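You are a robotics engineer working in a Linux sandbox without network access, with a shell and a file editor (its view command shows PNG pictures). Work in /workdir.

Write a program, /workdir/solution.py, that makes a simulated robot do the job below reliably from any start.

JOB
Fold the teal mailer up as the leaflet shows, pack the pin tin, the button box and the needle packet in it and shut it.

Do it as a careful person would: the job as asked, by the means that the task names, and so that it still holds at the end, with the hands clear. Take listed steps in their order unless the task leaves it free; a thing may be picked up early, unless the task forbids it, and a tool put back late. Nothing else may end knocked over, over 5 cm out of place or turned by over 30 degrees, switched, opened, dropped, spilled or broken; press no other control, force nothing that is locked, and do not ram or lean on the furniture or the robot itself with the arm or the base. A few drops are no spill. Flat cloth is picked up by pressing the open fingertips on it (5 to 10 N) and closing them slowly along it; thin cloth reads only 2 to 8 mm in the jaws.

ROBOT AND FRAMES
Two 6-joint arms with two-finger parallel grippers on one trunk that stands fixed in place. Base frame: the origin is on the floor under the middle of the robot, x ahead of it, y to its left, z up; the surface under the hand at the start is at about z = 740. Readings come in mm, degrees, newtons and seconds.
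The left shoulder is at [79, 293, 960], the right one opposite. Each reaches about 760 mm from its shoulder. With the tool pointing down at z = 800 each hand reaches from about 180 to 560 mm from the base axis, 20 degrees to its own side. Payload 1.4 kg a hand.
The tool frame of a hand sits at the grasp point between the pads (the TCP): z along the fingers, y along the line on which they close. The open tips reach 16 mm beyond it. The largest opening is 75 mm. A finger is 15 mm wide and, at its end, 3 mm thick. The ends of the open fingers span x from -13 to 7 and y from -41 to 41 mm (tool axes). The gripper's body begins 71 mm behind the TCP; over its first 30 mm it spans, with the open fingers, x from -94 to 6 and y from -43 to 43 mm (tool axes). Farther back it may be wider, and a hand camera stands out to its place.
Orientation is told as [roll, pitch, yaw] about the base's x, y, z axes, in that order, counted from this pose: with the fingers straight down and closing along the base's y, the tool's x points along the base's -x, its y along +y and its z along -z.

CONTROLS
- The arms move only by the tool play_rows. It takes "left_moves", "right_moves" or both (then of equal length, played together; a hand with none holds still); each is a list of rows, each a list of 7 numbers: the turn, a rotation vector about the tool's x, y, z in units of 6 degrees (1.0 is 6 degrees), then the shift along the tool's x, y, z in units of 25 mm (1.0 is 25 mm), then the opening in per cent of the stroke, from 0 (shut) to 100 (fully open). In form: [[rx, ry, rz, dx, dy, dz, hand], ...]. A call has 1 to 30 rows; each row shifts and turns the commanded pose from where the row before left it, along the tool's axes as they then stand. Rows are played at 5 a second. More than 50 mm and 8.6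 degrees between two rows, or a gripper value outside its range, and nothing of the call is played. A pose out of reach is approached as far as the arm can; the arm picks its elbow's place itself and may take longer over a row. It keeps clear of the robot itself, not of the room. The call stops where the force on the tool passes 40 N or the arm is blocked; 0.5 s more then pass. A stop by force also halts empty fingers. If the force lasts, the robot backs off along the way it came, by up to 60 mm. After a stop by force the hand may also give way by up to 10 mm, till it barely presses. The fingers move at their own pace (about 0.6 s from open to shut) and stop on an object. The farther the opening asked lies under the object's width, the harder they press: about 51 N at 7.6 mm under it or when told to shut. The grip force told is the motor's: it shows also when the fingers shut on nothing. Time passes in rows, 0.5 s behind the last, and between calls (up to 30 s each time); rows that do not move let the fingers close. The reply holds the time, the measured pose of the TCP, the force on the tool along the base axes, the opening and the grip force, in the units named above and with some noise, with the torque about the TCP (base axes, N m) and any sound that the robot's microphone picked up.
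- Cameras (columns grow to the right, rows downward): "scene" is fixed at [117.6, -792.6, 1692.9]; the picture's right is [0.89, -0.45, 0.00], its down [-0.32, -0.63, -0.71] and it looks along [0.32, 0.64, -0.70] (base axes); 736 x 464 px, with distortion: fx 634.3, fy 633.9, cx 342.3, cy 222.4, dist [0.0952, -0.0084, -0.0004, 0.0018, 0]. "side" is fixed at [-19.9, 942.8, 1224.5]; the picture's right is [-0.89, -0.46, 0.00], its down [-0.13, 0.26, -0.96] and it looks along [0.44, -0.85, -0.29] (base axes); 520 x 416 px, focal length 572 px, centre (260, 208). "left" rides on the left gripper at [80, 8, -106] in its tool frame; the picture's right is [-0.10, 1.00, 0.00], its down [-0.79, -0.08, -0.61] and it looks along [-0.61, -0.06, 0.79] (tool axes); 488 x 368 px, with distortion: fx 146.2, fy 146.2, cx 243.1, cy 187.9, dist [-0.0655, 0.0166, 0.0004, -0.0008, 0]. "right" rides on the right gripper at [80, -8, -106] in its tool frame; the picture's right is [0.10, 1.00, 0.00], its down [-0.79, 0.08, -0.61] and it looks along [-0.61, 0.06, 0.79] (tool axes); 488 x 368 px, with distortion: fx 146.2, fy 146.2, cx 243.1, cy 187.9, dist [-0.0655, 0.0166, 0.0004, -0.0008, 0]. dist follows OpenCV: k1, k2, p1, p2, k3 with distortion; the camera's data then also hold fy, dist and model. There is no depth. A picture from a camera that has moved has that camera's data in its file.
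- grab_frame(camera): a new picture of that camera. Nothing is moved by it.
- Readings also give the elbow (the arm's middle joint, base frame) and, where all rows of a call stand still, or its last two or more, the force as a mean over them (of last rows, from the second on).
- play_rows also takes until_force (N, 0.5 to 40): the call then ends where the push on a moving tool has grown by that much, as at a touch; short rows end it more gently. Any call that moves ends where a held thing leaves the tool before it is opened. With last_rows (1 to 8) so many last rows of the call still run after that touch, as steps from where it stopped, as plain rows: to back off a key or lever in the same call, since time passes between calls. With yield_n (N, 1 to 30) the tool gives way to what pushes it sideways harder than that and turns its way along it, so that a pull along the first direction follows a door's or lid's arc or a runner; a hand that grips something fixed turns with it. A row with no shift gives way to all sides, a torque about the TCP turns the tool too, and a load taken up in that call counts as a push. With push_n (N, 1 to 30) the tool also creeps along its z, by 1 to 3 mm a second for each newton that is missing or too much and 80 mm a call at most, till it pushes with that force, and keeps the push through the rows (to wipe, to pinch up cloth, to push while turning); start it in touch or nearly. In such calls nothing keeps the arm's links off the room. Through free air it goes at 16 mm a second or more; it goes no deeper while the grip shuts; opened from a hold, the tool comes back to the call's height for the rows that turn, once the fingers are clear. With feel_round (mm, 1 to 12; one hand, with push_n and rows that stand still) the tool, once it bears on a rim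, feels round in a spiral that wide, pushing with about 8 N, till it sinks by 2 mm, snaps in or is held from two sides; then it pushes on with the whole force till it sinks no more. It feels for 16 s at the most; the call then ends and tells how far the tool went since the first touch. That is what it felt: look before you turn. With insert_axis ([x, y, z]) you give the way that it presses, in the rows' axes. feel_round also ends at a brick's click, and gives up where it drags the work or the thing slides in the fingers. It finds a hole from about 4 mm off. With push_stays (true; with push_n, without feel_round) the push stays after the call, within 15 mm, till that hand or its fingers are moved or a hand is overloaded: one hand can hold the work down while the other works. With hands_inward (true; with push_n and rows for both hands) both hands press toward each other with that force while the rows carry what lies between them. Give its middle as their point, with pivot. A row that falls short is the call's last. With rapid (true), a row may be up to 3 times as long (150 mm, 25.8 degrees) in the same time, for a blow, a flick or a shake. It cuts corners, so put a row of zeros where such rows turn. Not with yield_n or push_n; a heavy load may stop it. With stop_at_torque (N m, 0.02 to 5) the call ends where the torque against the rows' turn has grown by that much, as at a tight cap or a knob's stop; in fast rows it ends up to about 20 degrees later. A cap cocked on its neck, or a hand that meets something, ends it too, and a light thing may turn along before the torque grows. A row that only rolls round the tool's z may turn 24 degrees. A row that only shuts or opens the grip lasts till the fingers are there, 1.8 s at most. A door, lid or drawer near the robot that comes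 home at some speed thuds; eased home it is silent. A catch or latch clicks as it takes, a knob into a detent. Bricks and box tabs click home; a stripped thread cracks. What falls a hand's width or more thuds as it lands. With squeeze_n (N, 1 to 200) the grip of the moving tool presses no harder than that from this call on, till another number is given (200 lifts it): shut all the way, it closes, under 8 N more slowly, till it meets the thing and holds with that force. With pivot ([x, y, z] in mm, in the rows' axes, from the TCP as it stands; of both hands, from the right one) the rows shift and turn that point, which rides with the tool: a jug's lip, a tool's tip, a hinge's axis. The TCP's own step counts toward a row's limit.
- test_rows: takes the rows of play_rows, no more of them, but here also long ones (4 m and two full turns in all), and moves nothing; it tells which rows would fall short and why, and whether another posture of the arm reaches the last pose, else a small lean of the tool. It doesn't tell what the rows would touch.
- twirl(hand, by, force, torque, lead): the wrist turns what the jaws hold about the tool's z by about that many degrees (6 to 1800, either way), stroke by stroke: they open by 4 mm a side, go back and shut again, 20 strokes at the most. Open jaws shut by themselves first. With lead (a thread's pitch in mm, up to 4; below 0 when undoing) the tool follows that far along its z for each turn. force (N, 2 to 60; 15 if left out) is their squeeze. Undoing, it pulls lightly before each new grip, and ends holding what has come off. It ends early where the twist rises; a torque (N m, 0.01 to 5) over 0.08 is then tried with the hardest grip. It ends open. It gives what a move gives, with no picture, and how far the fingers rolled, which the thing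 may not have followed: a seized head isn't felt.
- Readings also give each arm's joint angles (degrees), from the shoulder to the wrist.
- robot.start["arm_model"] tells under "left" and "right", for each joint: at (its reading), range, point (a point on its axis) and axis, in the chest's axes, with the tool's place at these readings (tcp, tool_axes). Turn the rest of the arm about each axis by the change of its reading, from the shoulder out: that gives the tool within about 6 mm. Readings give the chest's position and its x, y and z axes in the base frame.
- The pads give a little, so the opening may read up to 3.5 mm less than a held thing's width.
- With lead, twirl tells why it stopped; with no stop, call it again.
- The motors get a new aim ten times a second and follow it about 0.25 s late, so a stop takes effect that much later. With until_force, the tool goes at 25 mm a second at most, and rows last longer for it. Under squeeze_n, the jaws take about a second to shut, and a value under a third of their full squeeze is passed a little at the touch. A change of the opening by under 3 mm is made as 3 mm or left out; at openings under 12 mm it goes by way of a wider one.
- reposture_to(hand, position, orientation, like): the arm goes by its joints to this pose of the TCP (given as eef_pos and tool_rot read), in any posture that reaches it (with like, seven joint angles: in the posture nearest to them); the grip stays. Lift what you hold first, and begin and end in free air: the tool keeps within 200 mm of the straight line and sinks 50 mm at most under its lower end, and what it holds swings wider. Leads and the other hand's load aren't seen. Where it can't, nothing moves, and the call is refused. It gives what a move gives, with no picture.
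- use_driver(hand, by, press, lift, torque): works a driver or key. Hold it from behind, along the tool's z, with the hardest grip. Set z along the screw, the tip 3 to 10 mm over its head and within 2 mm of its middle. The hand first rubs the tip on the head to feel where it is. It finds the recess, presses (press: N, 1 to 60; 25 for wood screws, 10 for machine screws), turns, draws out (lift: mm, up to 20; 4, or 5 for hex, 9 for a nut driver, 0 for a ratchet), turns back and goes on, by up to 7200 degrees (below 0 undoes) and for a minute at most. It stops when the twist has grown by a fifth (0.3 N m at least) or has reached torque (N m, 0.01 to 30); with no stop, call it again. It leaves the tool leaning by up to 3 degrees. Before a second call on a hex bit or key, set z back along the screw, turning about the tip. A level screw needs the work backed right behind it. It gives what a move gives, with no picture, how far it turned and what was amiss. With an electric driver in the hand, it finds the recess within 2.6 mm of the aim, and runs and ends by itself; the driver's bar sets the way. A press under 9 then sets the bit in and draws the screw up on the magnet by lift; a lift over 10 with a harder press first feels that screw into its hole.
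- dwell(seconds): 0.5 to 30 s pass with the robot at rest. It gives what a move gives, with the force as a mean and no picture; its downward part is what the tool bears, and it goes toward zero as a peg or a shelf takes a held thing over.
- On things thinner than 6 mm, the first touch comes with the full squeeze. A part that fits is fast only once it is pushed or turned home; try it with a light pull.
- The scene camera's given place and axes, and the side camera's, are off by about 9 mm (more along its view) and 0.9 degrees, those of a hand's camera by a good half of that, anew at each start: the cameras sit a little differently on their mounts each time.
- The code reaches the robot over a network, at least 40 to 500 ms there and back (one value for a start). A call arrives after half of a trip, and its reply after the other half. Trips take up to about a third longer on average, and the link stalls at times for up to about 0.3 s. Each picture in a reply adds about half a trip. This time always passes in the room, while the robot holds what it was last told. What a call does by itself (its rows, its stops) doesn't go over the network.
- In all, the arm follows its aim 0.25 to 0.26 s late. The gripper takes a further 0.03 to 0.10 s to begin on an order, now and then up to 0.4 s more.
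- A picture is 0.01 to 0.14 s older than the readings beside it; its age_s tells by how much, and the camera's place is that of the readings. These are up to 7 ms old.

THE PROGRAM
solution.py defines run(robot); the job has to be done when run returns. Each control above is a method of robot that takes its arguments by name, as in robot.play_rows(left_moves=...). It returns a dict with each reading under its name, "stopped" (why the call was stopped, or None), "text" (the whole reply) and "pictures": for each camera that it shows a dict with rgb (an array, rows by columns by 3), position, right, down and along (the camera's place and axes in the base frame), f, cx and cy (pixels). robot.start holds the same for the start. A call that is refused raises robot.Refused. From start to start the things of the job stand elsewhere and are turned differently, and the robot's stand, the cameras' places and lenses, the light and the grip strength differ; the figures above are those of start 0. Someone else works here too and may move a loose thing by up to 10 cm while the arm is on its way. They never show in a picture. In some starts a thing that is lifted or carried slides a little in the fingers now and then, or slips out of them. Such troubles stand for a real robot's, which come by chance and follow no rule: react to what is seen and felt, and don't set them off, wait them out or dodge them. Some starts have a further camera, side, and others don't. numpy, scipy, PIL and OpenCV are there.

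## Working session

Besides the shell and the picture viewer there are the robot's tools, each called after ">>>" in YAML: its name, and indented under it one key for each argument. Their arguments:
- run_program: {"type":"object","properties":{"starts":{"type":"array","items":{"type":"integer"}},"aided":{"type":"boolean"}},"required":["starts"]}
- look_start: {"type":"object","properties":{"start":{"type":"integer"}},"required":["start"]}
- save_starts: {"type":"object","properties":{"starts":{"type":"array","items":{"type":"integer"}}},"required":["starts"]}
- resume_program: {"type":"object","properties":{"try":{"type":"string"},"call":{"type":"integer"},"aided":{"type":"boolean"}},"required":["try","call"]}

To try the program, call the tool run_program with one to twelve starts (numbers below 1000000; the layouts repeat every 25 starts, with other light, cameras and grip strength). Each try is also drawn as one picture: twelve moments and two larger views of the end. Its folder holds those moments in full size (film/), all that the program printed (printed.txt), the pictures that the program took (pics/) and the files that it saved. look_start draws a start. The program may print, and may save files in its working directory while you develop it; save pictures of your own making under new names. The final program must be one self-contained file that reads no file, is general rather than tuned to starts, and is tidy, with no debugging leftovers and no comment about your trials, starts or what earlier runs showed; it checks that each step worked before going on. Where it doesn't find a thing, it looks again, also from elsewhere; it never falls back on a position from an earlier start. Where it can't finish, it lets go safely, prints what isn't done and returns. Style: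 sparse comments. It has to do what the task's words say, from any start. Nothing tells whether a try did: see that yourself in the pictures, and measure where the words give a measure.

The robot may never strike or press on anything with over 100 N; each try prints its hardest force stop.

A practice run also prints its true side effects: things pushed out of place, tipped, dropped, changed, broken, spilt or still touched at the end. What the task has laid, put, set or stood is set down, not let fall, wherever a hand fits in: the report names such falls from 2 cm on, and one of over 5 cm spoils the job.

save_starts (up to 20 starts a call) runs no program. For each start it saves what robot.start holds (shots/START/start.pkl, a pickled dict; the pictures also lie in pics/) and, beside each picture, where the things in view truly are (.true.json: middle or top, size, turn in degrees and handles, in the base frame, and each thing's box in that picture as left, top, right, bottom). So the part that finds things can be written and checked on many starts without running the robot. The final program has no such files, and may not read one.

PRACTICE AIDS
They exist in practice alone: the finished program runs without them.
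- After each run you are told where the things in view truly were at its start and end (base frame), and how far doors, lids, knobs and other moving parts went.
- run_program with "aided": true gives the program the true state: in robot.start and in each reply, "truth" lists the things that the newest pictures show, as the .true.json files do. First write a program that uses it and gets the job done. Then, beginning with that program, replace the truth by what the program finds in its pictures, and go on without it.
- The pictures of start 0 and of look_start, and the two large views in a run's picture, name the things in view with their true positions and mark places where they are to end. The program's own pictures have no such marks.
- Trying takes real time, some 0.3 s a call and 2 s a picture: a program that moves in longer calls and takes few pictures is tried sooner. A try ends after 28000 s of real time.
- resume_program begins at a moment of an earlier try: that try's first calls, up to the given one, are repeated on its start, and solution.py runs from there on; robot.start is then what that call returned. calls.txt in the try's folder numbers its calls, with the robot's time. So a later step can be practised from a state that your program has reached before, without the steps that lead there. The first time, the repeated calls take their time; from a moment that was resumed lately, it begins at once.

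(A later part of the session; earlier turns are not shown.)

```bash
cd /workdir && cat src/d_vision.py src/e_rig.py
```

```text
# ---------------------------------------------------------------- vision

def chroma(rgb):
    scale = rgb.max(-1) + 10
    return (rgb[..., 0] - rgb[..., 1]) / scale, (rgb[..., 1] - rgb[..., 2]) / scale


def sample(image, pixels):
    pixels = pixels.astype(np.float32)
    return cv2.remap(image, pixels[..., 0], pixels[..., 1], cv2.INTER_LINEAR)


class View:
    """A hand camera's picture. Its evidence is 1 on a colour, -1 on bare wood and 0 elsewhere."""

    def __init__(self, arm, picture):
        self.arm, self.lens, self.joints, self.reading = arm, picture, arm.joints, arm.reading
        self.rgb = picture["rgb"].astype(np.float32)
        self.camera = self.camera_with(arm.errors)
        smooth = cv2.GaussianBlur(self.rgb, (0, 0), 0.7)
        red, yellow = chroma(smooth)
        self.yellowness = yellow
        teal = (red < -0.13) & (abs(yellow - 0.07) < 0.19)
        wood = (red > 0.04) & (yellow > 0.11) & (yellow < 0.35)
        dark = (smooth[..., 0] < 0.42 * np.median(smooth[wood | (red == red.max())][:, 0])) & (red > -0.06) & (yellow > -0.1)
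        wood &= ~dark
        masks = {"teal": teal, "dark": dark, "red": (red > 0.42) & (yellow < 0.15), "blue": yellow < -0.17,
                 "yellow": (yellow > 0.38) & (abs(red - 0.19) < 0.17)}
        ridges = (cv2.morphologyEx(red, cv2.MORPH_TOPHAT, np.ones((7, 7))) / 0.2).clip(0, 1)
        self.flutes = cv2.GaussianBlur(ridges - np.float32(0.3) * teal, (0, 0), 0.8)
        self.evidence = {colour: np.float32(mask) - (~mask & (wood | teal)) for colour, mask in masks.items()}

    def camera_with(self, errors):
        return self.arm.corrected(self.reading, self.joints, errors) @ self.arm.mount @ pose(errors[6:9], errors[9:12])

    def project(self, points):
        local = apply(inv(self.camera), points)
        x, y = np.moveaxis(local[..., :2] / np.maximum(local[..., 2:], 5), -1, 0)
        k1, k2, p1, p2, k3 = self.lens.get("dist", np.zeros(5))
        r = np.minimum(x * x + y * y, 9)
        gain = 1 + r * (k1 + r * (k2 + r * k3))
        x, y = x * gain + 2 * p1 * x * y + p2 * (r + 2 * x * x), y * gain + p1 * (r + 2 * y * y) + 2 * p2 * x * y
        focal = self.lens["f"], self.lens.get("fy", self.lens["f"])
        return np.clip(np.stack([x, y], -1) * focal + (self.lens["cx"], self.lens["cy"]), -3000, 3000)

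    def render(self, shape, state):
        """Mask of the shape, its outline pixels and the indices of those that face the camera."""
        pixels = self.project(shape.points(state))
        mask = np.zeros(self.rgb.shape[:2], np.uint8)
        facing = [face for face in shape.faces if cv2.contourArea(pixels[face].astype(np.float32), True) < 0]
        for face in facing:
            cv2.fillPoly(mask, [np.round(pixels[face] * 16).astype(np.int32)], 1, shift=4)
        return mask, pixels, np.concatenate(facing + [np.zeros(0, int)])

    def edges(self, shape, state, reach):
        """Silhouette points, their outward normals and how far out the picture's edge lies (nan if unseen)."""
        mask, pixels, chosen = self.render(shape, state)
        along = pixels[shape.next[chosen]] - pixels[chosen]
        length = np.linalg.norm(along, axis=1, keepdims=True) + 1e-9
        middle, normals = pixels[chosen] + along / 2, along[:, ::-1] * (-1, 1) / length
        framed = (middle > 4).all(1) & (middle < np.array(mask.shape[::-1]) - 5).all(1)
        keep = framed & (length[:, 0] > 0.8) & (np.linalg.norm(shape.points(state, chosen) - self.camera[:3, 3], axis=1) > 95)
        if keep.any():
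            keep &= sample(mask, middle[:, None] + normals[:, None] * [[2], [4]]).sum(1) == 0
        chosen, middle, normals = chosen[keep], middle[keep], normals[keep]
        if not len(chosen):
            return chosen, normals, np.zeros(0)
        offsets, half = np.arange(-reach - 2.5, reach + 2.6, 0.5), 5
        lines = middle[:, None] + normals[:, None] * offsets[:, None]
        evidence, rgb = sample(self.evidence[shape.colour], lines), sample(self.rgb, lines)
        windows = np.lib.stride_tricks.sliding_window_view(rgb, 2 * half + 1, axis=1)
        contrast = windows[..., 0] - windows[..., -1]
        cover = np.einsum("nkcw,nkc->nkw", windows - windows[..., -1:], contrast) / ((contrast**2).sum(-1) + 1)[..., None]
        shift = (np.clip(cover, 0, 1).sum(-1) - half - 0.5) / 2
        crossing = (evidence[:, :-2 * half] > 0.6) & (evidence[:, 2 * half:] < -0.6) & (abs(shift) < 0.6)
        gaps = np.where(crossing, offsets[half:-half] + shift, np.inf)
        gaps = gaps[np.arange(len(gaps)), abs(gaps).argmin(1)]
        hidden = (abs(evidence[:, [len(offsets) // 2 - half, len(offsets) // 2 + half]]) < 0.3).any(1)
        return chosen, normals, np.where(np.isinf(gaps) & hidden, np.nan, gaps)


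def overlap(shape, state, views):
    return sum(shape.likeness(state, view) for view in views)


def climb(shape, state, steps, views, scales=(1, 0.5, 0.25), least_gain=0):
    """Coarse search for the state that covers most of the shape's colour."""
    best = overlap(shape, state, views)
    moves = np.eye(len(state))[list(steps)] * np.array(list(steps.values()))[:, None]
    for scale in scales:
        for _ in range(8):
            before = best
            for move in np.r_[moves, -moves] * scale:
                moved = shape.bounded(state + move)
                score = overlap(shape, moved, views)
                if score > best + least_gain:
                    best, state = score, moved
            if best == before:
                break
    return best, state


def scan(state, name, hope, views):
    """The state with the best angle for one flap; where the pictures tell nothing, that is the one hoped for."""
    def score(angle):
        return overlap(MAILER, creased(state, {name: angle}), views) - 8 * np.log1p(((angle - hope) / 15) ** 2)

    rough = max(range(-48, 135, 4), key=score)
    return creased(state, {name: max(range(rough - 3, rough + 4), key=score)})


class Fit:
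    """Least-squares match of a shape's silhouette to the pictures' edges, under a prior."""

    def __init__(self, shape, state, spread, views, prior=None, reaches=(9, 6, 4, 3, 2, 2)):
        prior = state if prior is None else prior
        free = np.flatnonzero(spread)
        stiffness = np.diag(spread[free] ** -2.0)
        self.state, self.camera = state.copy(), views[0].camera
        for reach in reaches:
            rows, gaps = [], []
            for view in views:
                chosen, normals, seen = view.edges(shape, self.state, reach)
                ends = np.r_[chosen, shape.next[chosen]]
                motion = slopes(lambda s: view.project(shape.points(s, ends)), self.state, free)
                rows.append(np.einsum("enik,ni->nk", motion.reshape(2, -1, 2, len(free)), normals) / 2)
                gaps.append(seen)
            rows, gaps = np.concatenate(rows), np.concatenate(gaps)
            found = np.isfinite(gaps)
            rows, misses, noise = rows[found], np.zeros(found.sum()), max(0.5, reach / 4)
            for _ in range(5):
                weighted = rows.T / (noise**2 + misses**2) / 3
                self.information = weighted @ rows + stiffness
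                change = np.linalg.solve(self.information,
                                         weighted @ gaps[found] + stiffness @ (prior - self.state)[free])
                misses = gaps[found] - rows @ change
            self.state[free] += change
            self.state = shape.bounded(self.state)
        self.matched = int((abs(misses) < 1.5).sum())
        self.quality = self.matched / max(1, (~np.isnan(gaps)).sum())


GRID = np.stack(np.meshgrid(np.arange(60, 960, 4.0), np.arange(-760, 520, 4.0), [TABLE], indexing="ij"), -1)[:, :, 0]


def blobs(view, colour, height):
    """Middle and area of each patch of a colour, as if it lay at this height over the table."""
    seen = sample(view.evidence[colour], view.project(GRID + Z * height)) > 0.5
    count, labels = cv2.connectedComponents(cv2.morphologyEx(seen.astype(np.uint8), cv2.MORPH_CLOSE, np.ones((3, 3))))
    return sorted(((16.0 * (labels == i).sum(), *GRID[labels == i].mean(0)[:2]) for i in range(1, count)), reverse=True)


def top_view(views, images, height=0):
    """One layer on the grid for each picture, masked where it doesn't show that place."""
    layers = []
    for view, image in zip(views, images):
        pixels, rays = view.project(GRID + Z * height), apply(inv(view.camera), GRID)
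        seen = (pixels > 2).all(-1) & (pixels < np.array(image.shape[::-1]) - 3).all(-1)
        seen &= (rays[..., 2] > 0.45 * np.linalg.norm(rays, axis=-1)) & (sample(view.evidence["dark"], pixels) < 0.5)
        layers.append(np.ma.array(sample(image, pixels), mask=~seen))
    return np.ma.array(layers)


def find_table(views, blank):
    """Limits of the free table top: near edge, leaflet (for each y of the grid), left end and reels."""
    xs, ys = GRID[:, 0, 0], GRID[0, :, 1]
    x, y = apply(placement(blank), 45 * Y)[:2]
    wood = top_view(views, [-view.evidence["teal"] for view in views])
    tint = top_view(views, [view.yellowness for view in views])
    around = np.hypot(GRID[..., 0] - x, GRID[..., 1] - y) < 230
    for layer, bare in zip(tint, wood):
        layer -= np.ma.median(layer[around & (bare.filled(0) > 0.9)])
    tint, wood = np.ma.median(tint, axis=0), wood.mean(0).filled(0)
    covered = sum((top_view(views, [view.evidence[colour] for view in views], 8) > 0.5).mean(0).filled(0)
                  for colour in ("red", "yellow", "blue"))
    covered = cv2.dilate(np.uint8((covered > 0.3) & (GRID[..., 1] > y)), np.ones((5, 5))) > 0
    covered |= cKDTree(MAILER.cloud(blank)).query(GRID)[0] < 14

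    def step(profile, places, low, high):
        rise = np.convolve(profile, np.repeat([1, -1], 4), "same")
        return places[np.where((places > low) & (places < high), rise, -np.inf).argmax()] - 2

    tint = np.ma.array(tint.clip(-0.1, 0), mask=tint.mask | covered)
    near = step(np.ma.median(tint[:, abs(ys - y) < 300], axis=1).filled(-0.1), xs, 110, x)
    rows = (xs > near + 20) & (xs < near + 340)
    left_end = step(-np.ma.median(tint[rows], axis=0).filled(-0.1), ys, y + 150, 450)
    blocked = ~covered & ((wood < 0.5) | (tint.filled(-1) < -0.09))
    right_end = ys[(blocked[rows].mean(0) > 0.2) & (ys < y - 130) | (ys == ys[0])].max() + 24
    blocked &= (GRID[..., 0] > x + 130) & (ys > right_end) & (ys < left_end - 15)
    far = np.where(binary_opening(blocked, np.ones((4, 4))), GRID[..., 0], xs[-1]).min(0) - 6
    return near, minimum_filter1d(far, 9), left_end, right_end


def find_item(item, views, table):
    """State of an item that lies on a part of the grid, or None."""
    votes = top_view(views, [view.evidence[item.colour] for view in views], 12) > 0.5
    density = cv2.blur(votes.mean(0).filled(0) * table, (7, 7))
    i, j = np.unravel_index(density.argmax(), density.shape)
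    views = [view for view, seen in zip(views, votes.filled(False)) if seen[i - 3:i + 4, j - 3:j + 4].sum() > 20]
    if not views:
        return None
    views = sorted(views, key=lambda view: np.linalg.norm(view.camera[:3, 3] - GRID[i, j]))[:3]
    starts = [np.r_[GRID[i, j] + Z * item.HEIGHT / 2, yaw, 0, 0] for yaw in (0, 45, 90, 135)]
    rough = max((climb(item, s, {0: 6, 1: 6, 3: 15}, views) for s in starts), key=lambda t: t[0])[1]
    fit = Fit(item, rough, np.array([10, 10, 0, 15, 0, 0]), views, reaches=(4, 3, 2, 2))
    return fit.state if fit.matched > 10 and fit.quality > 0.5 else None


def find_blank(view):
    """Rough state of the flat blank from one picture, or None."""
    patches = blobs(view, "teal", 0)
    if not patches or patches[0][0] < 30000:
        return None
    starts = [flat_state(*(patches[0][1:] - apply(turn(Z * yaw), 45 * Y)[:2]), yaw) for yaw in range(0, 360, 20)]
    tries = sorted((climb(MAILER, s, {0: 24, 1: 24, 3: 10}, [view], [1]) for s in starts), key=lambda t: -t[0])
    return max((climb(MAILER, s, {0: 12, 1: 12, 3: 5}, [view]) for _, s in tries[:5]), key=lambda t: t[0])[1]


def find_fingertips(arm, views):
    """Where the middle of the open fingertips lies in the camera's frame, or None."""
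    mount = arm.mount @ pose(arm.errors[6:9], arm.errors[9:12])
    views = [copy.copy(view) for view in views]
    for view in views:
        view.camera = mount
    fit = Fit(finger_shape(arm.width), np.zeros(6), np.array([5, 5, 5, 0.3, 0.3, 0.3]), views)
    return apply(inv(mount) @ placement(fit.state), TIP) if fit.matched > 20 * len(views) else None


def calibrate(arms, sightings):
    """Joint offsets and camera mounts from sightings (view, fit, rest) of the flat blank.

    Sightings with the same `rest` saw the blank in the same place. Returns its last place.
    """
    x = np.r_[arms[0].errors, arms[1].errors, np.zeros(3 + 3 * sightings[-1][2])]
    for _, fit, rest in sightings:
        x[36 + 3 * rest:][:3] = fit.state[[0, 1, 3]]
    spread = np.r_[2 * [0.5, 0.5, 0.5, 3, 2, 3, 4, 4, 7, 0.4, 0.4, 0.4, 2, 2, 2, 0.4, 0.4, 0.2], np.full(len(x) - 36, 1e4)]
    for attempt in range(5):
        information, pull = np.diag(spread**-2.0), -x / spread**2
        for view, fit, rest in sightings:
            def miss(v):
                state = state_of(fit.camera @ inv(view.camera_with(v)) @ placement(flat_state(*v[18:])))
                return wrap(state - fit.state[:6])

            slots = np.r_[18 * arms.index(view.arm) + np.arange(18), 36 + 3 * rest + np.arange(3)]
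            error, rows = miss(x[slots]), slopes(miss, x[slots])
            weight = np.linalg.inv(np.linalg.inv(fit.information) + 0.12**2 * rows[:, :6] @ rows[:, :6].T)
            if attempt > 1:
                weight /= 1 + (error @ weight @ error / 30) ** 2
            information[np.ix_(slots, slots)] += rows.T @ weight @ rows
            pull[slots] -= rows.T @ weight @ error
        for i, arm in enumerate(arms):
            def tip_miss(v):
                return apply(inv(arm.mount @ pose(v[:3], v[3:])), TIP) - arm.tip_in_camera

            if arm.tip_in_camera is not None:
                slots = 18 * i + np.arange(6, 12)
                rows = slopes(tip_miss, x[slots])
                information[np.ix_(slots, slots)] += rows.T @ rows / 0.5**2
                pull[slots] -= rows.T @ tip_miss(x[slots]) / 0.5**2
        x += np.linalg.solve(information, pull)
    for arm, errors in zip(arms, (x[:18], x[18:36])):
        arm.errors, arm.base = errors, arm.base_with(errors)
    for view, *_ in sightings:
        view.camera = view.camera_with(view.arm.errors)
    return flat_state(*x[-3:])


# ---------------------------------------------------------------- motion

JOINT_WEIGHTS = np.array([1, 1, 1, 1, 1, 0.5])


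class Rig:
    """Moves both arms by true poses and keeps them clear of the room and of each other."""

    def __init__(self, robot):
        self.robot = robot
        self.arms = self.left, self.right = [Arm(name, robot.start) for name in ("left", "right")]
        self.left.other, self.right.other = self.right, self.left
        self.random = np.random.default_rng(1)
        self.near, self.far, self.left_end, self.right_end = 0.0, np.full(GRID.shape[1], 520.0), 0.0, 1e3
        self.middle = 0.0
        self.clicks = 0
        self.settle()

    def note(self, reply):
        for arm in self.arms:
            arm.reply = reply
        self.clicks += bool(re.search(r"heard:.*click", reply["text"]))
        return reply

    def settle(self):
        for arm in self.arms:
            arm.command, arm.aim = arm.reading, arm.pose

    def wait(self, seconds):
        self.note(self.robot.dwell(seconds=seconds))

    def picture(self, arm):
        return View(arm, self.robot.grab_frame(camera=arm.name)["pictures"][arm.name])

    def move(self, arm, poses, opening=None, step=20, rest=1):
        """Goes through the poses. A single opening is set at once, a list of them along the way."""
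        poses = np.reshape(poses, (-1, 4, 4))
        if opening is not None and not np.ndim(opening):
            arm.opening, opening = opening, None
        self.play([{arm: (T, arm.opening if opening is None else opening[i])} for i, T in enumerate(poses)], step, rest)

    def move_both(self, legs, step=20, rest=1):
        self.play([{arm: (T, arm.opening) for arm, T in leg.items()} for leg in legs], step, rest)

    def jaws(self, arm, opening, rest=3):
        self.move(arm, arm.aim, opening, rest=rest)

    def limit_grip(self, arm, force):
        self.note(self.robot.play_rows(**{arm.name + "_moves": [[0] * 6 + [arm.opening / 0.75]]}, squeeze_n=force))

    def play(self, legs, step, rest):
        rows, leg_of_row = {arm: [] for arm in self.arms}, []
        for index, leg in enumerate(legs):
            goals = {arm: leg.get(arm, (arm.aim, arm.opening)) for arm in self.arms}
            commands = {arm: arm.aim_at(goals[arm][0]) for arm in self.arms}
            changes = [inv(arm.command) @ commands[arm] for arm in self.arms]
            count = 1 + int(max(max(np.linalg.norm(D[:3, 3]) / step, np.linalg.norm(rotvec_of(D)) / min(8, 0.7 * step))
                                for D in changes))
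            for arm in self.arms:
                path = [blend(arm.command, commands[arm], t) for t in np.linspace(0, 1, count + 1)]
                for A, B, opening in zip(path, path[1:], np.linspace(arm.opening, goals[arm][1], count + 1)[1:]):
                    D = inv(A) @ B
                    rows[arm].append(np.r_[rotvec_of(D) / 6, D[:3, 3] / 25, min(100, opening / 0.75)].tolist())
                arm.command, arm.opening = commands[arm], goals[arm][1]
            leg_of_row += [index] * count
        for arm in self.arms:
            rows[arm] += [[0] * 6 + rows[arm][-1][6:]] * rest
        for first in range(0, len(leg_of_row) + rest, 30):
            moves = {arm.name + "_moves": rows[arm][first:first + 30] for arm in self.arms}
            reply = self.note(self.robot.play_rows(**moves))
            reason = reply["stopped"] or ("out of reach" if "out of reach" in reply["text"] else None)
            if reason:
                number = re.search(r"row (\d+)", reason)
                row = min(first + (int(number[1]) - 1 if number else 0), len(leg_of_row) - 1)
                for arm in self.arms:
                    arm.command, arm.opening = arm.reading, rows[arm][row][6] * 0.75
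                if "left the tool" in reason:
                    return self.play(legs[leg_of_row[row]:], step, rest)
                self.settle()
                raise Setback(reason)

    def table_margins(self, points):
        """Room between points and the leaflet, the reels and the robot's platform."""
        x, y, z = points[:, :3].T
        return [np.interp(y, GRID[0, :, 1], self.far) + 0.3 * (z - TABLE) - x,
                np.maximum(y - self.right_end, z - TABLE - 90),
                np.maximum(np.maximum(x - 166, z - 868), np.minimum(x - 86, 800 - z))]

    def margins(self, arm, T, opening, other, things):
        """Room left at a pose; `other` are the other arm's spheres, `things` a tree of points to keep off."""
        spheres = arm.spheres(T, opening)
        centres, index = spheres[:, :3], np.arange(len(spheres))
        housing = np.linalg.norm(centres - apply(arm.mirror, SHOULDER - 20 * Z), axis=1) - 90
        gaps = self.table_margins(centres) + [
            np.where(index < len(index) - 20, housing, np.inf),
            np.where(index < 24, np.inf, centres[:, 2] - TABLE + 8),
            (cdist(centres, other[:, :3]) - other[:, 3]).min(1) - 5,
            things.query(centres, distance_upper_bound=120)[0]]
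        return np.r_[(gaps - spheres[:, 3]).min(1), 3 * arm.solve(T)[1]]

    def clearance(self, arm, poses, opening, things):
        other = arm.other.spheres(arm.other.pose, arm.other.opening)
        return min(self.margins(arm, T, opening, other, things).min() for T in poses)

    def things(self):
        return cKDTree(np.zeros((1, 3)))

    def travel(self, arm, goal, opening=None):
        """Goes to a pose through free air, by the first route that leaves room."""
        opening = arm.opening if opening is None else opening
        widest, things = max(opening, arm.opening), self.things()
        wanted = min(20, self.clearance(arm, [arm.aim, goal], widest, things) - 2)

        def joints(T):
            return np.clip(arm.solve(T)[0], *(LIMITS.T + arm.errors[:6] + [[5], [-5]]))

        def route(lift_from, lift_to, by_home):
            stops = [raised(arm.aim, lift_from)] * (lift_from > 0) + [self.home_pose(arm)] * by_home
            stops = [arm.solve(arm.aim)[0], *map(joints, stops + [raised(goal, lift_to)] * (lift_to > 0)), arm.solve(goal)[0]]
            return [arm.forward(q) for a, b in zip(stops, stops[1:])
                    for q in np.linspace(a, b, 2 + int((abs(b - a) / [4, 4, 5, 7, 7, 8]).max()))[1:]]

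        best = -np.inf, None
        for choice in sorted(np.ndindex(4, 4, 2), key=lambda c: c[0] + c[1] + 2.5 * c[2]):
            poses = route(50 * choice[0], 50 * choice[1], choice[2])
            best = max(best, (self.clearance(arm, poses, widest, things), poses), key=lambda option: option[0])
            if best[0] >= wanted:
                break
        self.move(arm, best[1], opening, step=40)
        arm.true_up()

    def home_pose(self, arm):
        return tool([330, self.middle + 300 * arm.side, 905], lean(8, 8 * arm.side), 0.6 * arm.side * Y - X)

    def go_home(self, arm):
        if not np.allclose(arm.aim, self.home_pose(arm), atol=0.2):
            self.travel(arm, self.home_pose(arm))

    def viewpoints(self, arm, target, distance, count):
        """Poses from which the hand's camera sees the target over its fingers, with their joint angles."""
        options, things = [], self.things()
        for _ in range(4000):
            T = tool(np.zeros(3), lean(*self.random.uniform(-40, 40, 2)), np.array([*self.random.normal(size=2), 0]))
            camera = T @ arm.mount
            sight = camera[:3, :3] @ unit(self.random.uniform([-0.5, -0.6, 1], [0.5, -0.2, 1]))
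            T = pose(target - camera[:3, 3] - sight * distance * self.random.uniform(0.85, 1.2)) @ T
            if sight[2] < -0.7 and arm.solve(T)[1] > 10 and self.clearance(arm, [T], 75, things) > 25:
                options.append(T)
                if len(options) == count:
                    break
        options = options or [self.home_pose(arm)]
        return options, np.array([arm.solve(T)[0] for T in options]) * JOINT_WEIGHTS

    def tour(self, arm, target, distance, count):
        """Viewpoints that differ as much as they can."""
        options, angles = self.viewpoints(arm, target, distance, 12 * count)
        taken = []
        while len(taken) < min(count, len(options)):
            taken.append(cdist(angles, angles[taken] if taken else [angles.mean(0)]).min(1).argmax())
        return [options[i] for i in sorted(taken, key=lambda i: angles[i, 5])]

    def share_shown(self, arm, T, points):
        """The share of the points that the hand's camera sees, past its own fingers and the other arm."""
        camera, other = T @ arm.mount, arm.other.spheres(arm.other.pose, arm.other.opening)[::3]
        local, centres = apply(inv(camera), points), apply(inv(camera), other[:, :3])
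        u, v = (local[:, :2] / local[:, 2:].clip(1)).T
        nearest = (centres @ local.T / (local**2).sum(1)).clip(0, 1)[..., None] * local
        hidden = (np.linalg.norm(nearest - centres[:, None], axis=2) < other[:, 3:] + 7).any(0)
        return np.mean((abs(u) < 1.6) & (v > -1.2) & (v < (1.3 * abs(u) - 0.55).clip(-0.15, 1.2)) & ~hidden)

    def glances(self, arm, points, distance, like, count=3, merit=lambda eye: 0):
        """Pictures of some points: first a good one from a posture like the given one, then from elsewhere."""
        target = points.mean(0)
        options, angles = self.viewpoints(arm, target, distance, 60)
        eyes = np.array([(T @ arm.mount)[:3, 3] for T in options])
        scores = np.array([self.share_shown(arm, T, points) + merit(eye) + 0.4 * unit(eye - target)[2]
                           - 0.3 * np.linalg.norm(eye - target) / distance for T, eye in zip(options, eyes)])
        scores -= (1 - cdist(eyes, points).min(1) / 160).clip(0)
        scores -= np.linalg.norm(angles - arm.solve(like)[0] * JOINT_WEIGHTS, axis=1) / 700
        for _ in range(count):
            best = scores.argmax()
            self.travel(arm, options[best])
            yield self.picture(arm)
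            scores -= 0.5 * np.exp(-((np.linalg.norm(eyes - eyes[best], axis=1) / 130) ** 2))
```

```bash
cd /workdir && cat src/f_poses.py src/g_bench.py
```

```text
# ---------------------------------------------------------------- hand poses in the mailer's frame

WALL, LID, TUCK = 55.0, 89.8, 48.7
LID_REACH = 67.0  # from the lid's crease to the fingertips that hold it
CORNER = np.array([7.0, 0.0, 16.0])


def across_crease(origin, outward, out, height, leaning, sideways=0, at=TIP):
    """Pose in the upright plane across a long crease, with the wrist leaning outward."""
    c, s = cos_sin(leaning)
    return tool(origin + outward * out + Z * height, -Z * c - outward * s, X, np.zeros(3)) @ turn(-Y * sideways) @ pose(-at)


def behind(out, height, leaning):
    return across_crease(46.5 * Y, Y, out, height, leaning, 10, CORNER)


def before(out, height, leaning):
    return across_crease(25 * X - 46.5 * Y, -Y, out, height, leaning)


def tuck_lift_path(overlap):
    """A fingertip that bears on the tuck's edge takes it up by friction."""
    path = [behind(WALL + LID + TUCK + 3 - overlap, height, 0) for height in (-4.5, -1.5)]
    for rise, leaning in ((8, 8), (18, 22), (30, 35), (45, 45), (60, 48), (75, 48)):
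        (out, height), angle = chain_end([WALL, LID, TUCK - overlap], rise * np.array([0.48, 0.39, 0.13]))
        path.append(behind(out + 3, height - 1.5, leaning))
    return path


def lid_grip(back, slope, reach=LID_REACH):
    return behind(*chain_end([WALL, reach], [back, slope - back])[0], 90 - slope)


def lid_push(back):
    """The held lid drives the back wall; a slight pull keeps the two from buckling while they are in line."""
    c, s = cos_sin(back)
    slope = np.interp(back, [5, 40, 100, 135], [27, 37, 62, 75])
    return lid_grip(back, slope, LID_REACH + 2 * (back < 90)), np.array([0, -s, c])


def front_grip(angle, reach=30):
    return before(*np.multiply(reach, cos_sin(angle)), 90 - angle)


def front_push(angle):
    c, s = cos_sin(angle)
    return before(44 * c + 3 * s, 44 * s - 3 * c, 52), np.array([0, s, c])


def wall_grip(side, leaning=50):
    return tool([26 * side, -46.5, 35], lean(leaning * side, 0), side * X)


def ear_push(wall, side, angle):
    """Shut fingers that touch an ear's outer face, and the way they push."""
    def late(first, last):
        return np.interp(angle, [60, 120], [first, last])

    name = (wall + " ear", side)
    frame = MAILER.frame(creased(FLAT, {wall: 90 if wall == "front" else late(88, 78), name: angle}), name)
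    if wall == "front":
        T = tool(apply(frame, [105 * side, -46.5 - late(20, 16), 0]), lean(52 * side, late(0, 12)), side * X)
    else:  # low on the ear, or its foot jams on the floor; slim side toward the lid's wing
        tip = apply(frame, [(108 if angle < 80 else 105) * side, 46.5 + late(11, 16), 0])
        T = tool(tip, lean(32 * side, late(10, -8)), 0.15 * Y - side * X)
    points = apply(inv(frame) @ T, finger_points(0, range(0, 66, 2), 2))
    outline = PANELS[name][3].astype(np.float32)
    depth = max(z for x, y, z in points if cv2.pointPolygonTest(outline, (x, y), False) >= 0)
    return pose(-frame[:3, 2] * (depth + CARD / 2)) @ T, frame[:3, 2]


def back_ear_grip(side, back):
    point = apply(turn(X * (back - 90)), [0, -24, 24]) + [75 * side, 46.5, 0]
    return tool(point, apply(turn(X * (back - 84) / 2), lean(10 * side, 0)), Y)


def beside(side, out, y, height, leaning, opening=0, finger=1):
    """Pose over a side flap with the upper (1) or the lower (-1) finger's tip at a point."""
    c, s = np.multiply(finger * (opening / 2 + 1.5), cos_sin(leaning))
    return tool([side * (out + c), y, height - s], lean(side * leaning, 0), Y)


def side_path(side):
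    """Poses and openings: the upper finger rolls the inner wall in while the lower one raises the outer."""
    path = []
    for outer, roll, leaning, opening in ((12, 6, 52, 0), (30, 14, 55, 0), (45, 20, 56, 10), (60, 28, 58, 35),
                                          (75, 36, 58, 50), (88, 45, 58, 52)):
        (out, height), angle = chain_end([55.1, 6.8, 33], [outer, roll / 2, roll / 2])
        c, s = cos_sin(angle)
        y = np.interp(outer, [12, 60], [-10, 18])
        path.append((beside(side, 78.3 + out + 3 * s, y, height - 3 * c, leaning, opening), opening))
    for height, leaning, opening in ((40, 45, 52), (38, 30, 50), (36, 15, 46), (34, 0, 40), (30, 0, 34), (26, 0, 28)):
        path.append((beside(side, 80, 18, height, leaning, opening, -1), opening))
    return path


def astride(side, height, out=75):
    return tool([out * side, 18, height], -Z, Y)


def lid_frame(back, lid):
    return MAILER.frame(creased(FLAT, {"back": back, "lid": lid}), "lid") @ pose(101.5 * Y)


def wing_grip(side, back, lid, angle):
    outward = apply(turn(-side * Y * angle), side * X)
    c, s = cos_sin(20)
    return lid_frame(back, lid) @ tool([67 * side, 50, 0] + 29 * outward, -Y * c - outward * s, -outward)


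def tuck_grip(side, back, lid, angle):
    c, s = cos_sin(33)
    return lid_frame(back, lid) @ pose(LID * Y, X * angle) @ tool([12 * side, 28, 0], -Y * c - side * X * s, side * X)


def wedge(side, lift, tilt, opening):
    """Pose with one fingertip on the lid's top, which stands at `lift`, and the other before the tuck."""
    (c, s), (c_side, s_side) = cos_sin(lift + tilt), cos_sin(30)
    point = apply(lid_frame(90, 90 - lift), [10, LID - 26, -CARD / 2]) - np.array([0, s, c]) * opening / 2
    return tool(point, np.array([-side * s_side, c * c_side, -s * c_side]), side * X)


def wedge_opening(tilt, tuck):
    """The opening at which the second finger bends the tuck to this angle."""
    (c, s), (c_tuck, s_tuck) = cos_sin(tilt), cos_sin(180 - tuck - tilt)
    return (1.5 + (26 * c - 1.5 * s) * s_tuck) / c_tuck + 26 * s + 1.5 * c


def item_grip(yaw, leaning):
    """Pose in an item's frame; at yaw 0 and 180 the fingers close across its width."""
    return turn(Z * yaw) @ tool([0, 0, 3 + 7 * abs(cos_sin(leaning)[1]) - Item.HEIGHT / 2], lean(leaning, 0), X)


def packed_pose(item, height=0):
    """An item over its place on the floor, tilted so that the hand leans away from the near wall."""
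    tilt = 13 * np.sign(item.place[1])
    return pose([*item.place, height + (CARD + item.HEIGHT + item.width * abs(cos_sin(tilt)[1])) / 2], X * tilt)


# ---------------------------------------------------------------- the work place

class Bench(Rig):
    """Knows where the mailer and the items are, and moves them about the table."""

    def __init__(self, robot):
        super().__init__(robot)
        self.box = self.seen_by = self.laid_at = None
        self.expected, self.locked, self.clicks_before = {}, {}, {}
        self.sightings, self.rests = [], 0
        self.items = [Item("pin tin", "red", 56, 34, (-30, -18)), Item("button box", "yellow", 52, 34, (31, -18)),
                      Item("needle packet", "blue", 62, 26, (0, 26))]

    @property
    def frame(self):
        return placement(self.box)

    def angle(self, name):
        return self.box[SLOT[name]]

    def loose_points(self, without=None):
        return np.vstack([np.zeros(3)] + [item.points(item.state) for item in self.items
                                          if item.state is not None and item is not without])

    def things(self, without=None):
        states = [] if self.box is None else [self.box, creased(self.box, self.expected)]
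        return cKDTree(np.vstack([self.loose_points(without)] + [MAILER.cloud(state) for state in states]))

    def work(self, arm, poses, *arguments, **options):
        """Moves through poses that are given in the mailer's frame."""
        self.move(arm, self.frame @ np.array(poses), *arguments, **options)

    def approach(self, arm, poses, step=12):
        self.work(arm, poses, step=step)
        arm.true_up()

    def sight_blank(self, view):
        """Measures the flat blank in a picture and refines the calibration with it."""
        spread = np.r_[30, 30, 20, 10, 4, 4, np.zeros(len(SLOT))]
        for known in (self.box, None):
            rough = find_blank(view) if known is None else climb(MAILER, known, {0: 16, 1: 16, 3: 4}, [view])[1]
            if rough is None:
                return False
            fit = Fit(MAILER, rough, spread, [view], reaches=(14, 9, 6, 4, 3, 2, 2))
            if fit.matched > 90 and fit.quality > 0.8:
                break
        else:
            return False
        if self.sightings and self.sightings[-1][2] == self.rests:
            practised = sum(seen.arm is view.arm for seen, *_ in self.sightings) > 3
            self.rests += np.hypot(*(fit.state - self.box)[:2]) > (15 if practised else 70)
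        self.sightings.append((view, fit, self.rests))
        self.box = calibrate(self.arms, self.sightings)
        self.settle()
        return True

    def survey(self):
        """Finds the blank, calibrates both arms on it and maps the table."""
        views = []
        for arm in self.arms:
            self.travel(arm, self.home_pose(arm), 75)
        for arm in self.arms[::-1]:
            views.append(self.picture(arm))
            self.sight_blank(views[-1])
        for arm in self.arms[::-1]:
            if self.box is None:
                any(map(self.sight_blank, self.glances(arm, around([400, -100, TABLE], 200), 380, arm.aim)))
        if self.box is None:
            raise Setback("the mailer is not to be seen")
        self.middle, self.far = np.clip(self.box[1], -200, 0), np.maximum(self.far, self.box[0] + 170)
        for arm in self.arms[::-1]:
            self.go_home(arm.other)
            for T in self.tour(arm, apply(self.frame, 35 * Y), 330, 5) + [self.home_pose(arm)]:
                self.travel(arm, T)
                views.append(self.picture(arm))
                self.sight_blank(views[-1])
            arm.tip_in_camera = find_fingertips(arm, [view for view in views if view.arm is arm])
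        self.box = calibrate(self.arms, self.sightings)
        self.settle()
        for view in views:
            view.camera = view.camera_with(view.arm.errors)
        self.near, self.far, self.left_end, self.right_end = find_table(views, self.box)
        self.middle = min(self.left_end - 300, 0)
        for item in self.items:
            item.state = find_item(item, views, self.free_top())

    def free_top(self):
        x, y = GRID[..., 0], GRID[..., 1]
        return (x > self.near - 20) & (x < self.far + 30) & (y > self.right_end + 20) & (y < self.left_end + 20)

    def expect(self, angles):
        """Notes how creases should stand after the work that follows."""
        self.expected, self.seen_by = self.expected | angles, None

    def measure(self, views):
        """The mailer's state in these pictures, or None."""
        hoped = creased(self.box, self.expected)
        spread = creased(np.r_[10, 10, 0, 5, 0, 0, np.full(len(SLOT), 1.5)],
                         {"back": 6, "lid": 6} | {name: 4 if name in FLAPS else 12 for name in self.expected}
                         | dict.fromkeys(self.locked, 0))
        steps = {0: 8, 1: 8, 3: 4} | {SLOT[name]: 12 for name in self.expected
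                                      if name not in FLAPS and name[0] not in ("wall top", "inner wall")}
        starts = [self.box + share * (hoped - self.box) for share in (1, 0.7, 0.35, 0)[:4 if len(steps) > 3 else 1]]
        if len(views) > 1:
            starts += [hoped + np.pad([x, y], (0, len(hoped) - 2)) for x in (-70, 0, 70) for y in (-70, 0, 70)]
        tries = [climb(MAILER, start, steps, views, (3, 1, 0.5)[len(views) == 1:], 12) for start in starts]
        best = max(score for score, _ in tries)
        state = next(state for score, state in tries if score > best - 0.005 * abs(best) - 1)
        for reaches in ((9, 6, 4, 3), (3, 2, 2)):
            fit = Fit(MAILER, state, spread, views[-1:], reaches=reaches)
            state = fit.state
            for name in set(FLAPS) & set(self.expected):
                state = scan(state, name, self.expected[name], views)
        return state if fit.matched > 50 and fit.quality > 0.7 else None

    def look(self, arm, like=None):
        """Measures the mailer's place and creases, from further viewpoints if one doesn't do."""
        def edge_on(eye):
            return -0.6 * np.mean([abs(unit(eye - middle) @ normal) for middle, normal in planes] or 0)

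        if self.seen_by is arm:
            return
        hoped, views = creased(self.box, self.expected), []
        outline, flaps = MAILER.points(hoped), [name for name in self.expected if name in FLAPS]
        planes = [(outline[MAILER.part == SLOT[name] - 5].mean(0), MAILER.frame(hoped, name)[:3, 2]) for name in flaps]
        doubtful = np.isin(MAILER.part + 5, [SLOT[name] for name in flaps])
        points = np.r_[outline[::12], outline[doubtful][::2], MAILER.points(self.box)[doubtful][::2]]
        for view in self.glances(arm, points, 260, arm.aim if like is None else self.frame @ like, merit=edge_on):
            views.append(view)
            state = self.measure(views)
            if state is not None:
                for holder in self.arms:
                    if holder.hold is not None:
                        shift = apply(inv(placement(state)) @ holder.pose - holder.hold, TIP)
                        holder.hold = pose(shift * [1, 1, 0]) @ holder.hold
                self.box, self.expected, self.seen_by = state, {}, arm
                return
        raise Setback("the mailer does not look as it should")

    def box_margins(self, cloud, frame, loose):
        points = apply(frame, cloud)
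        return np.r_[np.min(self.table_margins(points), 1), loose.query(points, distance_upper_bound=80)[0].min(),
                     frame[0, 3] - self.near - 35] + 5

    def best_place(self, plans, yaw):
        """A place for the mailer with room for plans of (arm, poses, opening, the other hand's pose)."""
        loose, cloud = cKDTree(self.loose_points()), apply(inv(self.frame), MAILER.points(self.box)[::3])
        here = np.r_[self.box[:2], yaw + wrap(self.box[3] - yaw)]

        def crowding(place):
            frame = placement(flat_state(*place))
            margins = [self.box_margins(cloud, frame, loose)]
            for arm, poses, opening, other in plans:
                other = arm.other.spheres(self.home_pose(arm.other) if other is None else frame @ other, 3)
                margins += [self.margins(arm, frame @ T, opening, other, loose) for T in poses]
            worst = np.min(margins[1:], 0)
            return np.logaddexp.reduce(-np.r_[margins[0], worst, 22] / 7) + ((place[2] - yaw) / 25) ** 2

        start = np.array([max(390, self.near + 60), self.middle, yaw])
        found = minimize(lambda place: crowding(place) + 0.3 * np.sum(((place - here)[:2] / 100) ** 2), start,
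                         method="Nelder-Mead", options={"initial_simplex": start + np.r_[[[0, 0, 0]], np.diag([40, 40, 10])],
                                                        "maxfev": 90, "xatol": 3, "fatol": 0.02})
        return found.x, crowding(here) - crowding(found.x)

    def confined(self, place):
        """The nearest place at which the flat blank keeps clear of everything."""
        points = MAILER.points(flat_state(*place))
        y = place[1] + max(min(0, self.loose_points()[1:, 1].min(initial=self.left_end) - 20 - points[:, 1].max()),
                           self.right_end + 15 - points[:, 1].min())
        ahead = (np.interp(points[:, 1] + y - place[1], GRID[0, :, 1], self.far) - points[:, 0]).min() - 15
        return np.array([place[0] + min(ahead, max(0, 100 - points[:, 0].min(), self.near + 45 - place[0])), y, place[2]])

    def resting_on(self, arm, point):
        """Shut fingers on a point of the blank, leaning as far as the reach asks."""
        toward = (apply(arm.mirror, SHOULDER) - point) * [1, 1, 0]
        leaning = np.interp(np.linalg.norm(toward), [400, 700], [8, 45])
        c, s = cos_sin(leaning)
        return tool(point, -Z * c - unit(toward) * s, toward, CORNER)

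    def plan_slide(self, goal):
        """Each fingertip's track for one stroke toward a place, and where that leaves the blank."""
        here = np.r_[self.box[:2], goal[2] + wrap(self.box[3] - goal[2])]
        inside = np.vstack(MAILER.filling)
        inside = inside[cKDTree(MAILER.local[:, :3]).query(inside)[0] > 15] + Z * CARD / 2
        loose, best = cKDTree(self.loose_points()), None
        for most in (70, 45, 25):
            end = here + (goal - here) * min(1, most / (abs(goal - here)[2] + 1e-6))
            places = [here] + [self.confined(here + t * (end - here)) for t in np.linspace(0, 1, 9)[1:]]
            tracks = np.array([apply(placement(flat_state(*place)), inside) for place in places]).swapaxes(0, 1)
            tracks = tracks[(tracks[..., 0].min(1) > self.near + 18) & (tracks[..., 1].max(1) < self.left_end - 18)]
            pairs = tracks[self.random.integers(len(tracks), size=(600, 2))]
            pairs = pairs[(pairs[:, 0, :, 1] - pairs[:, 1, :, 1]).min(1) > 40]
            levers = np.linalg.norm(pairs[:, 0, 0] - pairs[:, 1, 0], axis=1)
            for pair, lever in list(zip(pairs[levers > 130], levers[levers > 130]))[:80]:
                hands = [[self.resting_on(arm, point) for arm, point in zip(self.arms, points)] for points in zip(*pair[:, ::4])]
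                room = min(self.margins(arm, T, 0, arm.other.spheres(other, 0), loose).min()
                           for both in hands for arm, T, other in zip(self.arms, both, both[::-1]))
                score = min(room, 25) + min(lever, 240) / 12 + 0.4 * np.min([T[2, 2] for both in hands for T in both]) * -50
                if room > 12 and (best is None or score > best[0]):
                    best = score, pair, places[-1]
            if best:
                break
        else:
            raise Setback("no way to slide the blank")
        return dict(zip(self.arms, best[1])), best[2]

    def slide_blank(self, goal):
        """One stroke toward a place, with a fingertip of each hand pressed on the blank."""
        def over(i, height):
            return {arm: raised(self.resting_on(arm, tracks[arm][i]), height) for arm in self.arms}

        def pressing(i):
            ways = {arm: unit(np.gradient(tracks[arm], axis=0)[i] + 1e-6 * X) * (i > 0) for arm in self.arms}
            return {arm: arm.loaded(T, 9 * (0.55 * ways[arm] - Z) + extra[arm], CORNER) for arm, T in over(i, 0).items()}

        tracks, end = self.plan_slide(goal)
        extra = {arm: np.zeros(3) for arm in self.arms}
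        for arm, T in over(0, 60).items():
            if self.clearance(arm, [T], 0, self.things()) < 25:
                self.go_home(arm.other)
            self.travel(arm, T, 0)
        self.move_both([over(0, 8)], rest=0)
        self.move_both([over(0, -2)], step=4)
        for stage in ([0], [0], [1, 2], [3, 4], [5, 6], [7, 8], [8]):
            self.move_both([pressing(i) for i in stage], step=12, rest=0)
            for arm in self.arms:
                lag = (tracks[arm][stage[-1]] - apply(arm.pose, CORNER)) * [1, 1, 0] * (stage[-1] > 0)
                extra[arm] = np.clip(extra[arm] + 0.15 * lag + 0.7 * (arm.force[2] - 10) * Z, -12, 7)
        self.move_both([{arm: raised(arm.pose, height) for arm in self.arms} for height in (1, 10)], step=8, rest=0)
        self.move_both([over(8, 70)])
        self.box, self.rests = flat_state(*end), self.rests + 1

    def find_blank_again(self, arm):
        self.go_home(arm.other)
        if not any(map(self.sight_blank, self.glances(arm, MAILER.points(self.box)[::9], 300, arm.aim))):
            raise Setback("the blank is not to be seen")

    def pin_floor(self, arm, T, force):
        self.travel(arm, self.frame @ raised(T, 70), 0)
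        self.approach(arm, raised(T, 8), 20)
        arm.hold = T
        self.press_floor(arm, force)

    def press_floor(self, arm, force):
        self.work(arm, raised(arm.hold, -3), step=5)
        arm.hold, self.seen_by = inv(self.frame) @ arm.pose, None
        self.move(arm, arm.loaded(arm.pose, -force * Z, CORNER), step=6)

    def unpin(self, arm):
        self.work(arm, arm.hold, step=6, rest=0)
        self.work(arm, raised(arm.hold, 130))
        arm.hold = None

    def grip_card(self, arm):
        self.jaws(arm, 0, rest=4)
        self.check_grip(arm)

    def check_grip(self, arm):
        if not 1 < arm.width < 4.5:
            raise Setback("the fingers do not hold the card")

    def take_wall(self, arm, leaning=50):
        """Holds the front wall, leaning out of the other hand's way; if need be, it first makes room for that."""
        T = wall_grip(arm.side, leaning)
        self.go_home(arm.other)
        self.look(arm, T)
        if leaning > 10 and self.clearance(arm, self.frame @ [T, raised(T, 90)], 30, cKDTree(self.loose_points())) < 5:
            self.take_wall(arm, 10)
            self.hand_over(arm, arm)
            self.look(arm, T)
        T = turn(X * (90 - self.angle("front")) / 2, -46.5 * Y) @ T
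        self.travel(arm, self.frame @ raised(T, 90), 30)
        self.approach(arm, T)
        self.grip_card(arm)
        arm.hold = T
        self.bear_down(arm)

    def hand_over(self, holder, taker):
        grip = wall_grip(taker.side)
        self.arrange(holder, [(taker, [grip, raised(grip, 90)], 30, None)], 90)
        self.let_go(holder)

    def bear_down(self, arm):
        self.move(arm, arm.loaded(self.frame @ arm.hold, -8 * Z), step=6)
        self.seen_by = None

    def let_go(self, arm):
        T, arm.hold, self.seen_by = arm.hold, None, None
        self.work(arm, T, step=6, rest=0)
        self.jaws(arm, 30)
        self.work(arm, [raised(T, 30), pose([70 * arm.side, 0, 80]) @ T])
        self.go_home(arm)

    def carry(self, arm, place):
        """Slides the mailer by the wall that this hand holds."""
        self.go_home(arm.other)
        goal = np.r_[flat_state(*place)[:6], self.box[6:]]
        self.work(arm, arm.hold, step=6, rest=0)
        self.move(arm, [blend(self.frame, placement(goal), t) @ arm.hold for t in np.linspace(0.1, 1, 10)], step=12)
        self.box = goal
        self.bear_down(arm)
        self.check_grip(arm)

    def arrange(self, holder, plans, yaw):
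        place, gain = self.best_place(plans + [(holder, [holder.hold], 3, None)], yaw)
        if gain > 0.4:
            self.carry(holder, place)

    def prepare(self, arm, poses, opening, yaw=90):
        """Has the other hand hold the mailer where this one has room for these poses, and looks at it."""
        holder = arm.other
        if arm.hold is not None:
            self.hand_over(arm, holder)
        if holder.hold is None:
            self.take_wall(holder)
        self.arrange(holder, [(arm, poses, opening, holder.hold)], yaw)
        self.look(arm, poses[0])

    def push(self, arm, legs, force, at=TIP):
        """Follows legs of (pose, direction) and adapts the force. Returns how far the point `at` fell short."""
        legs = [[(self.frame @ T, self.frame[:3, :3] @ way) for T, way in leg] for leg in legs]
        for count, leg in enumerate(legs + 3 * [legs[-1][-1:]], 1):
            self.move(arm, [arm.loaded(T, force * way, at) for T, way in leg], step=8, rest=0)
            T, way = leg[-1]
            lag, give = (apply(T - arm.pose, at)) @ way, apply(arm.loaded(T, way, at) - T, at) @ way
            force = np.clip(force + 0.8 * lag / give, 0, 25)
            if count >= len(legs) and lag < 1:
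                break
        return lag
```

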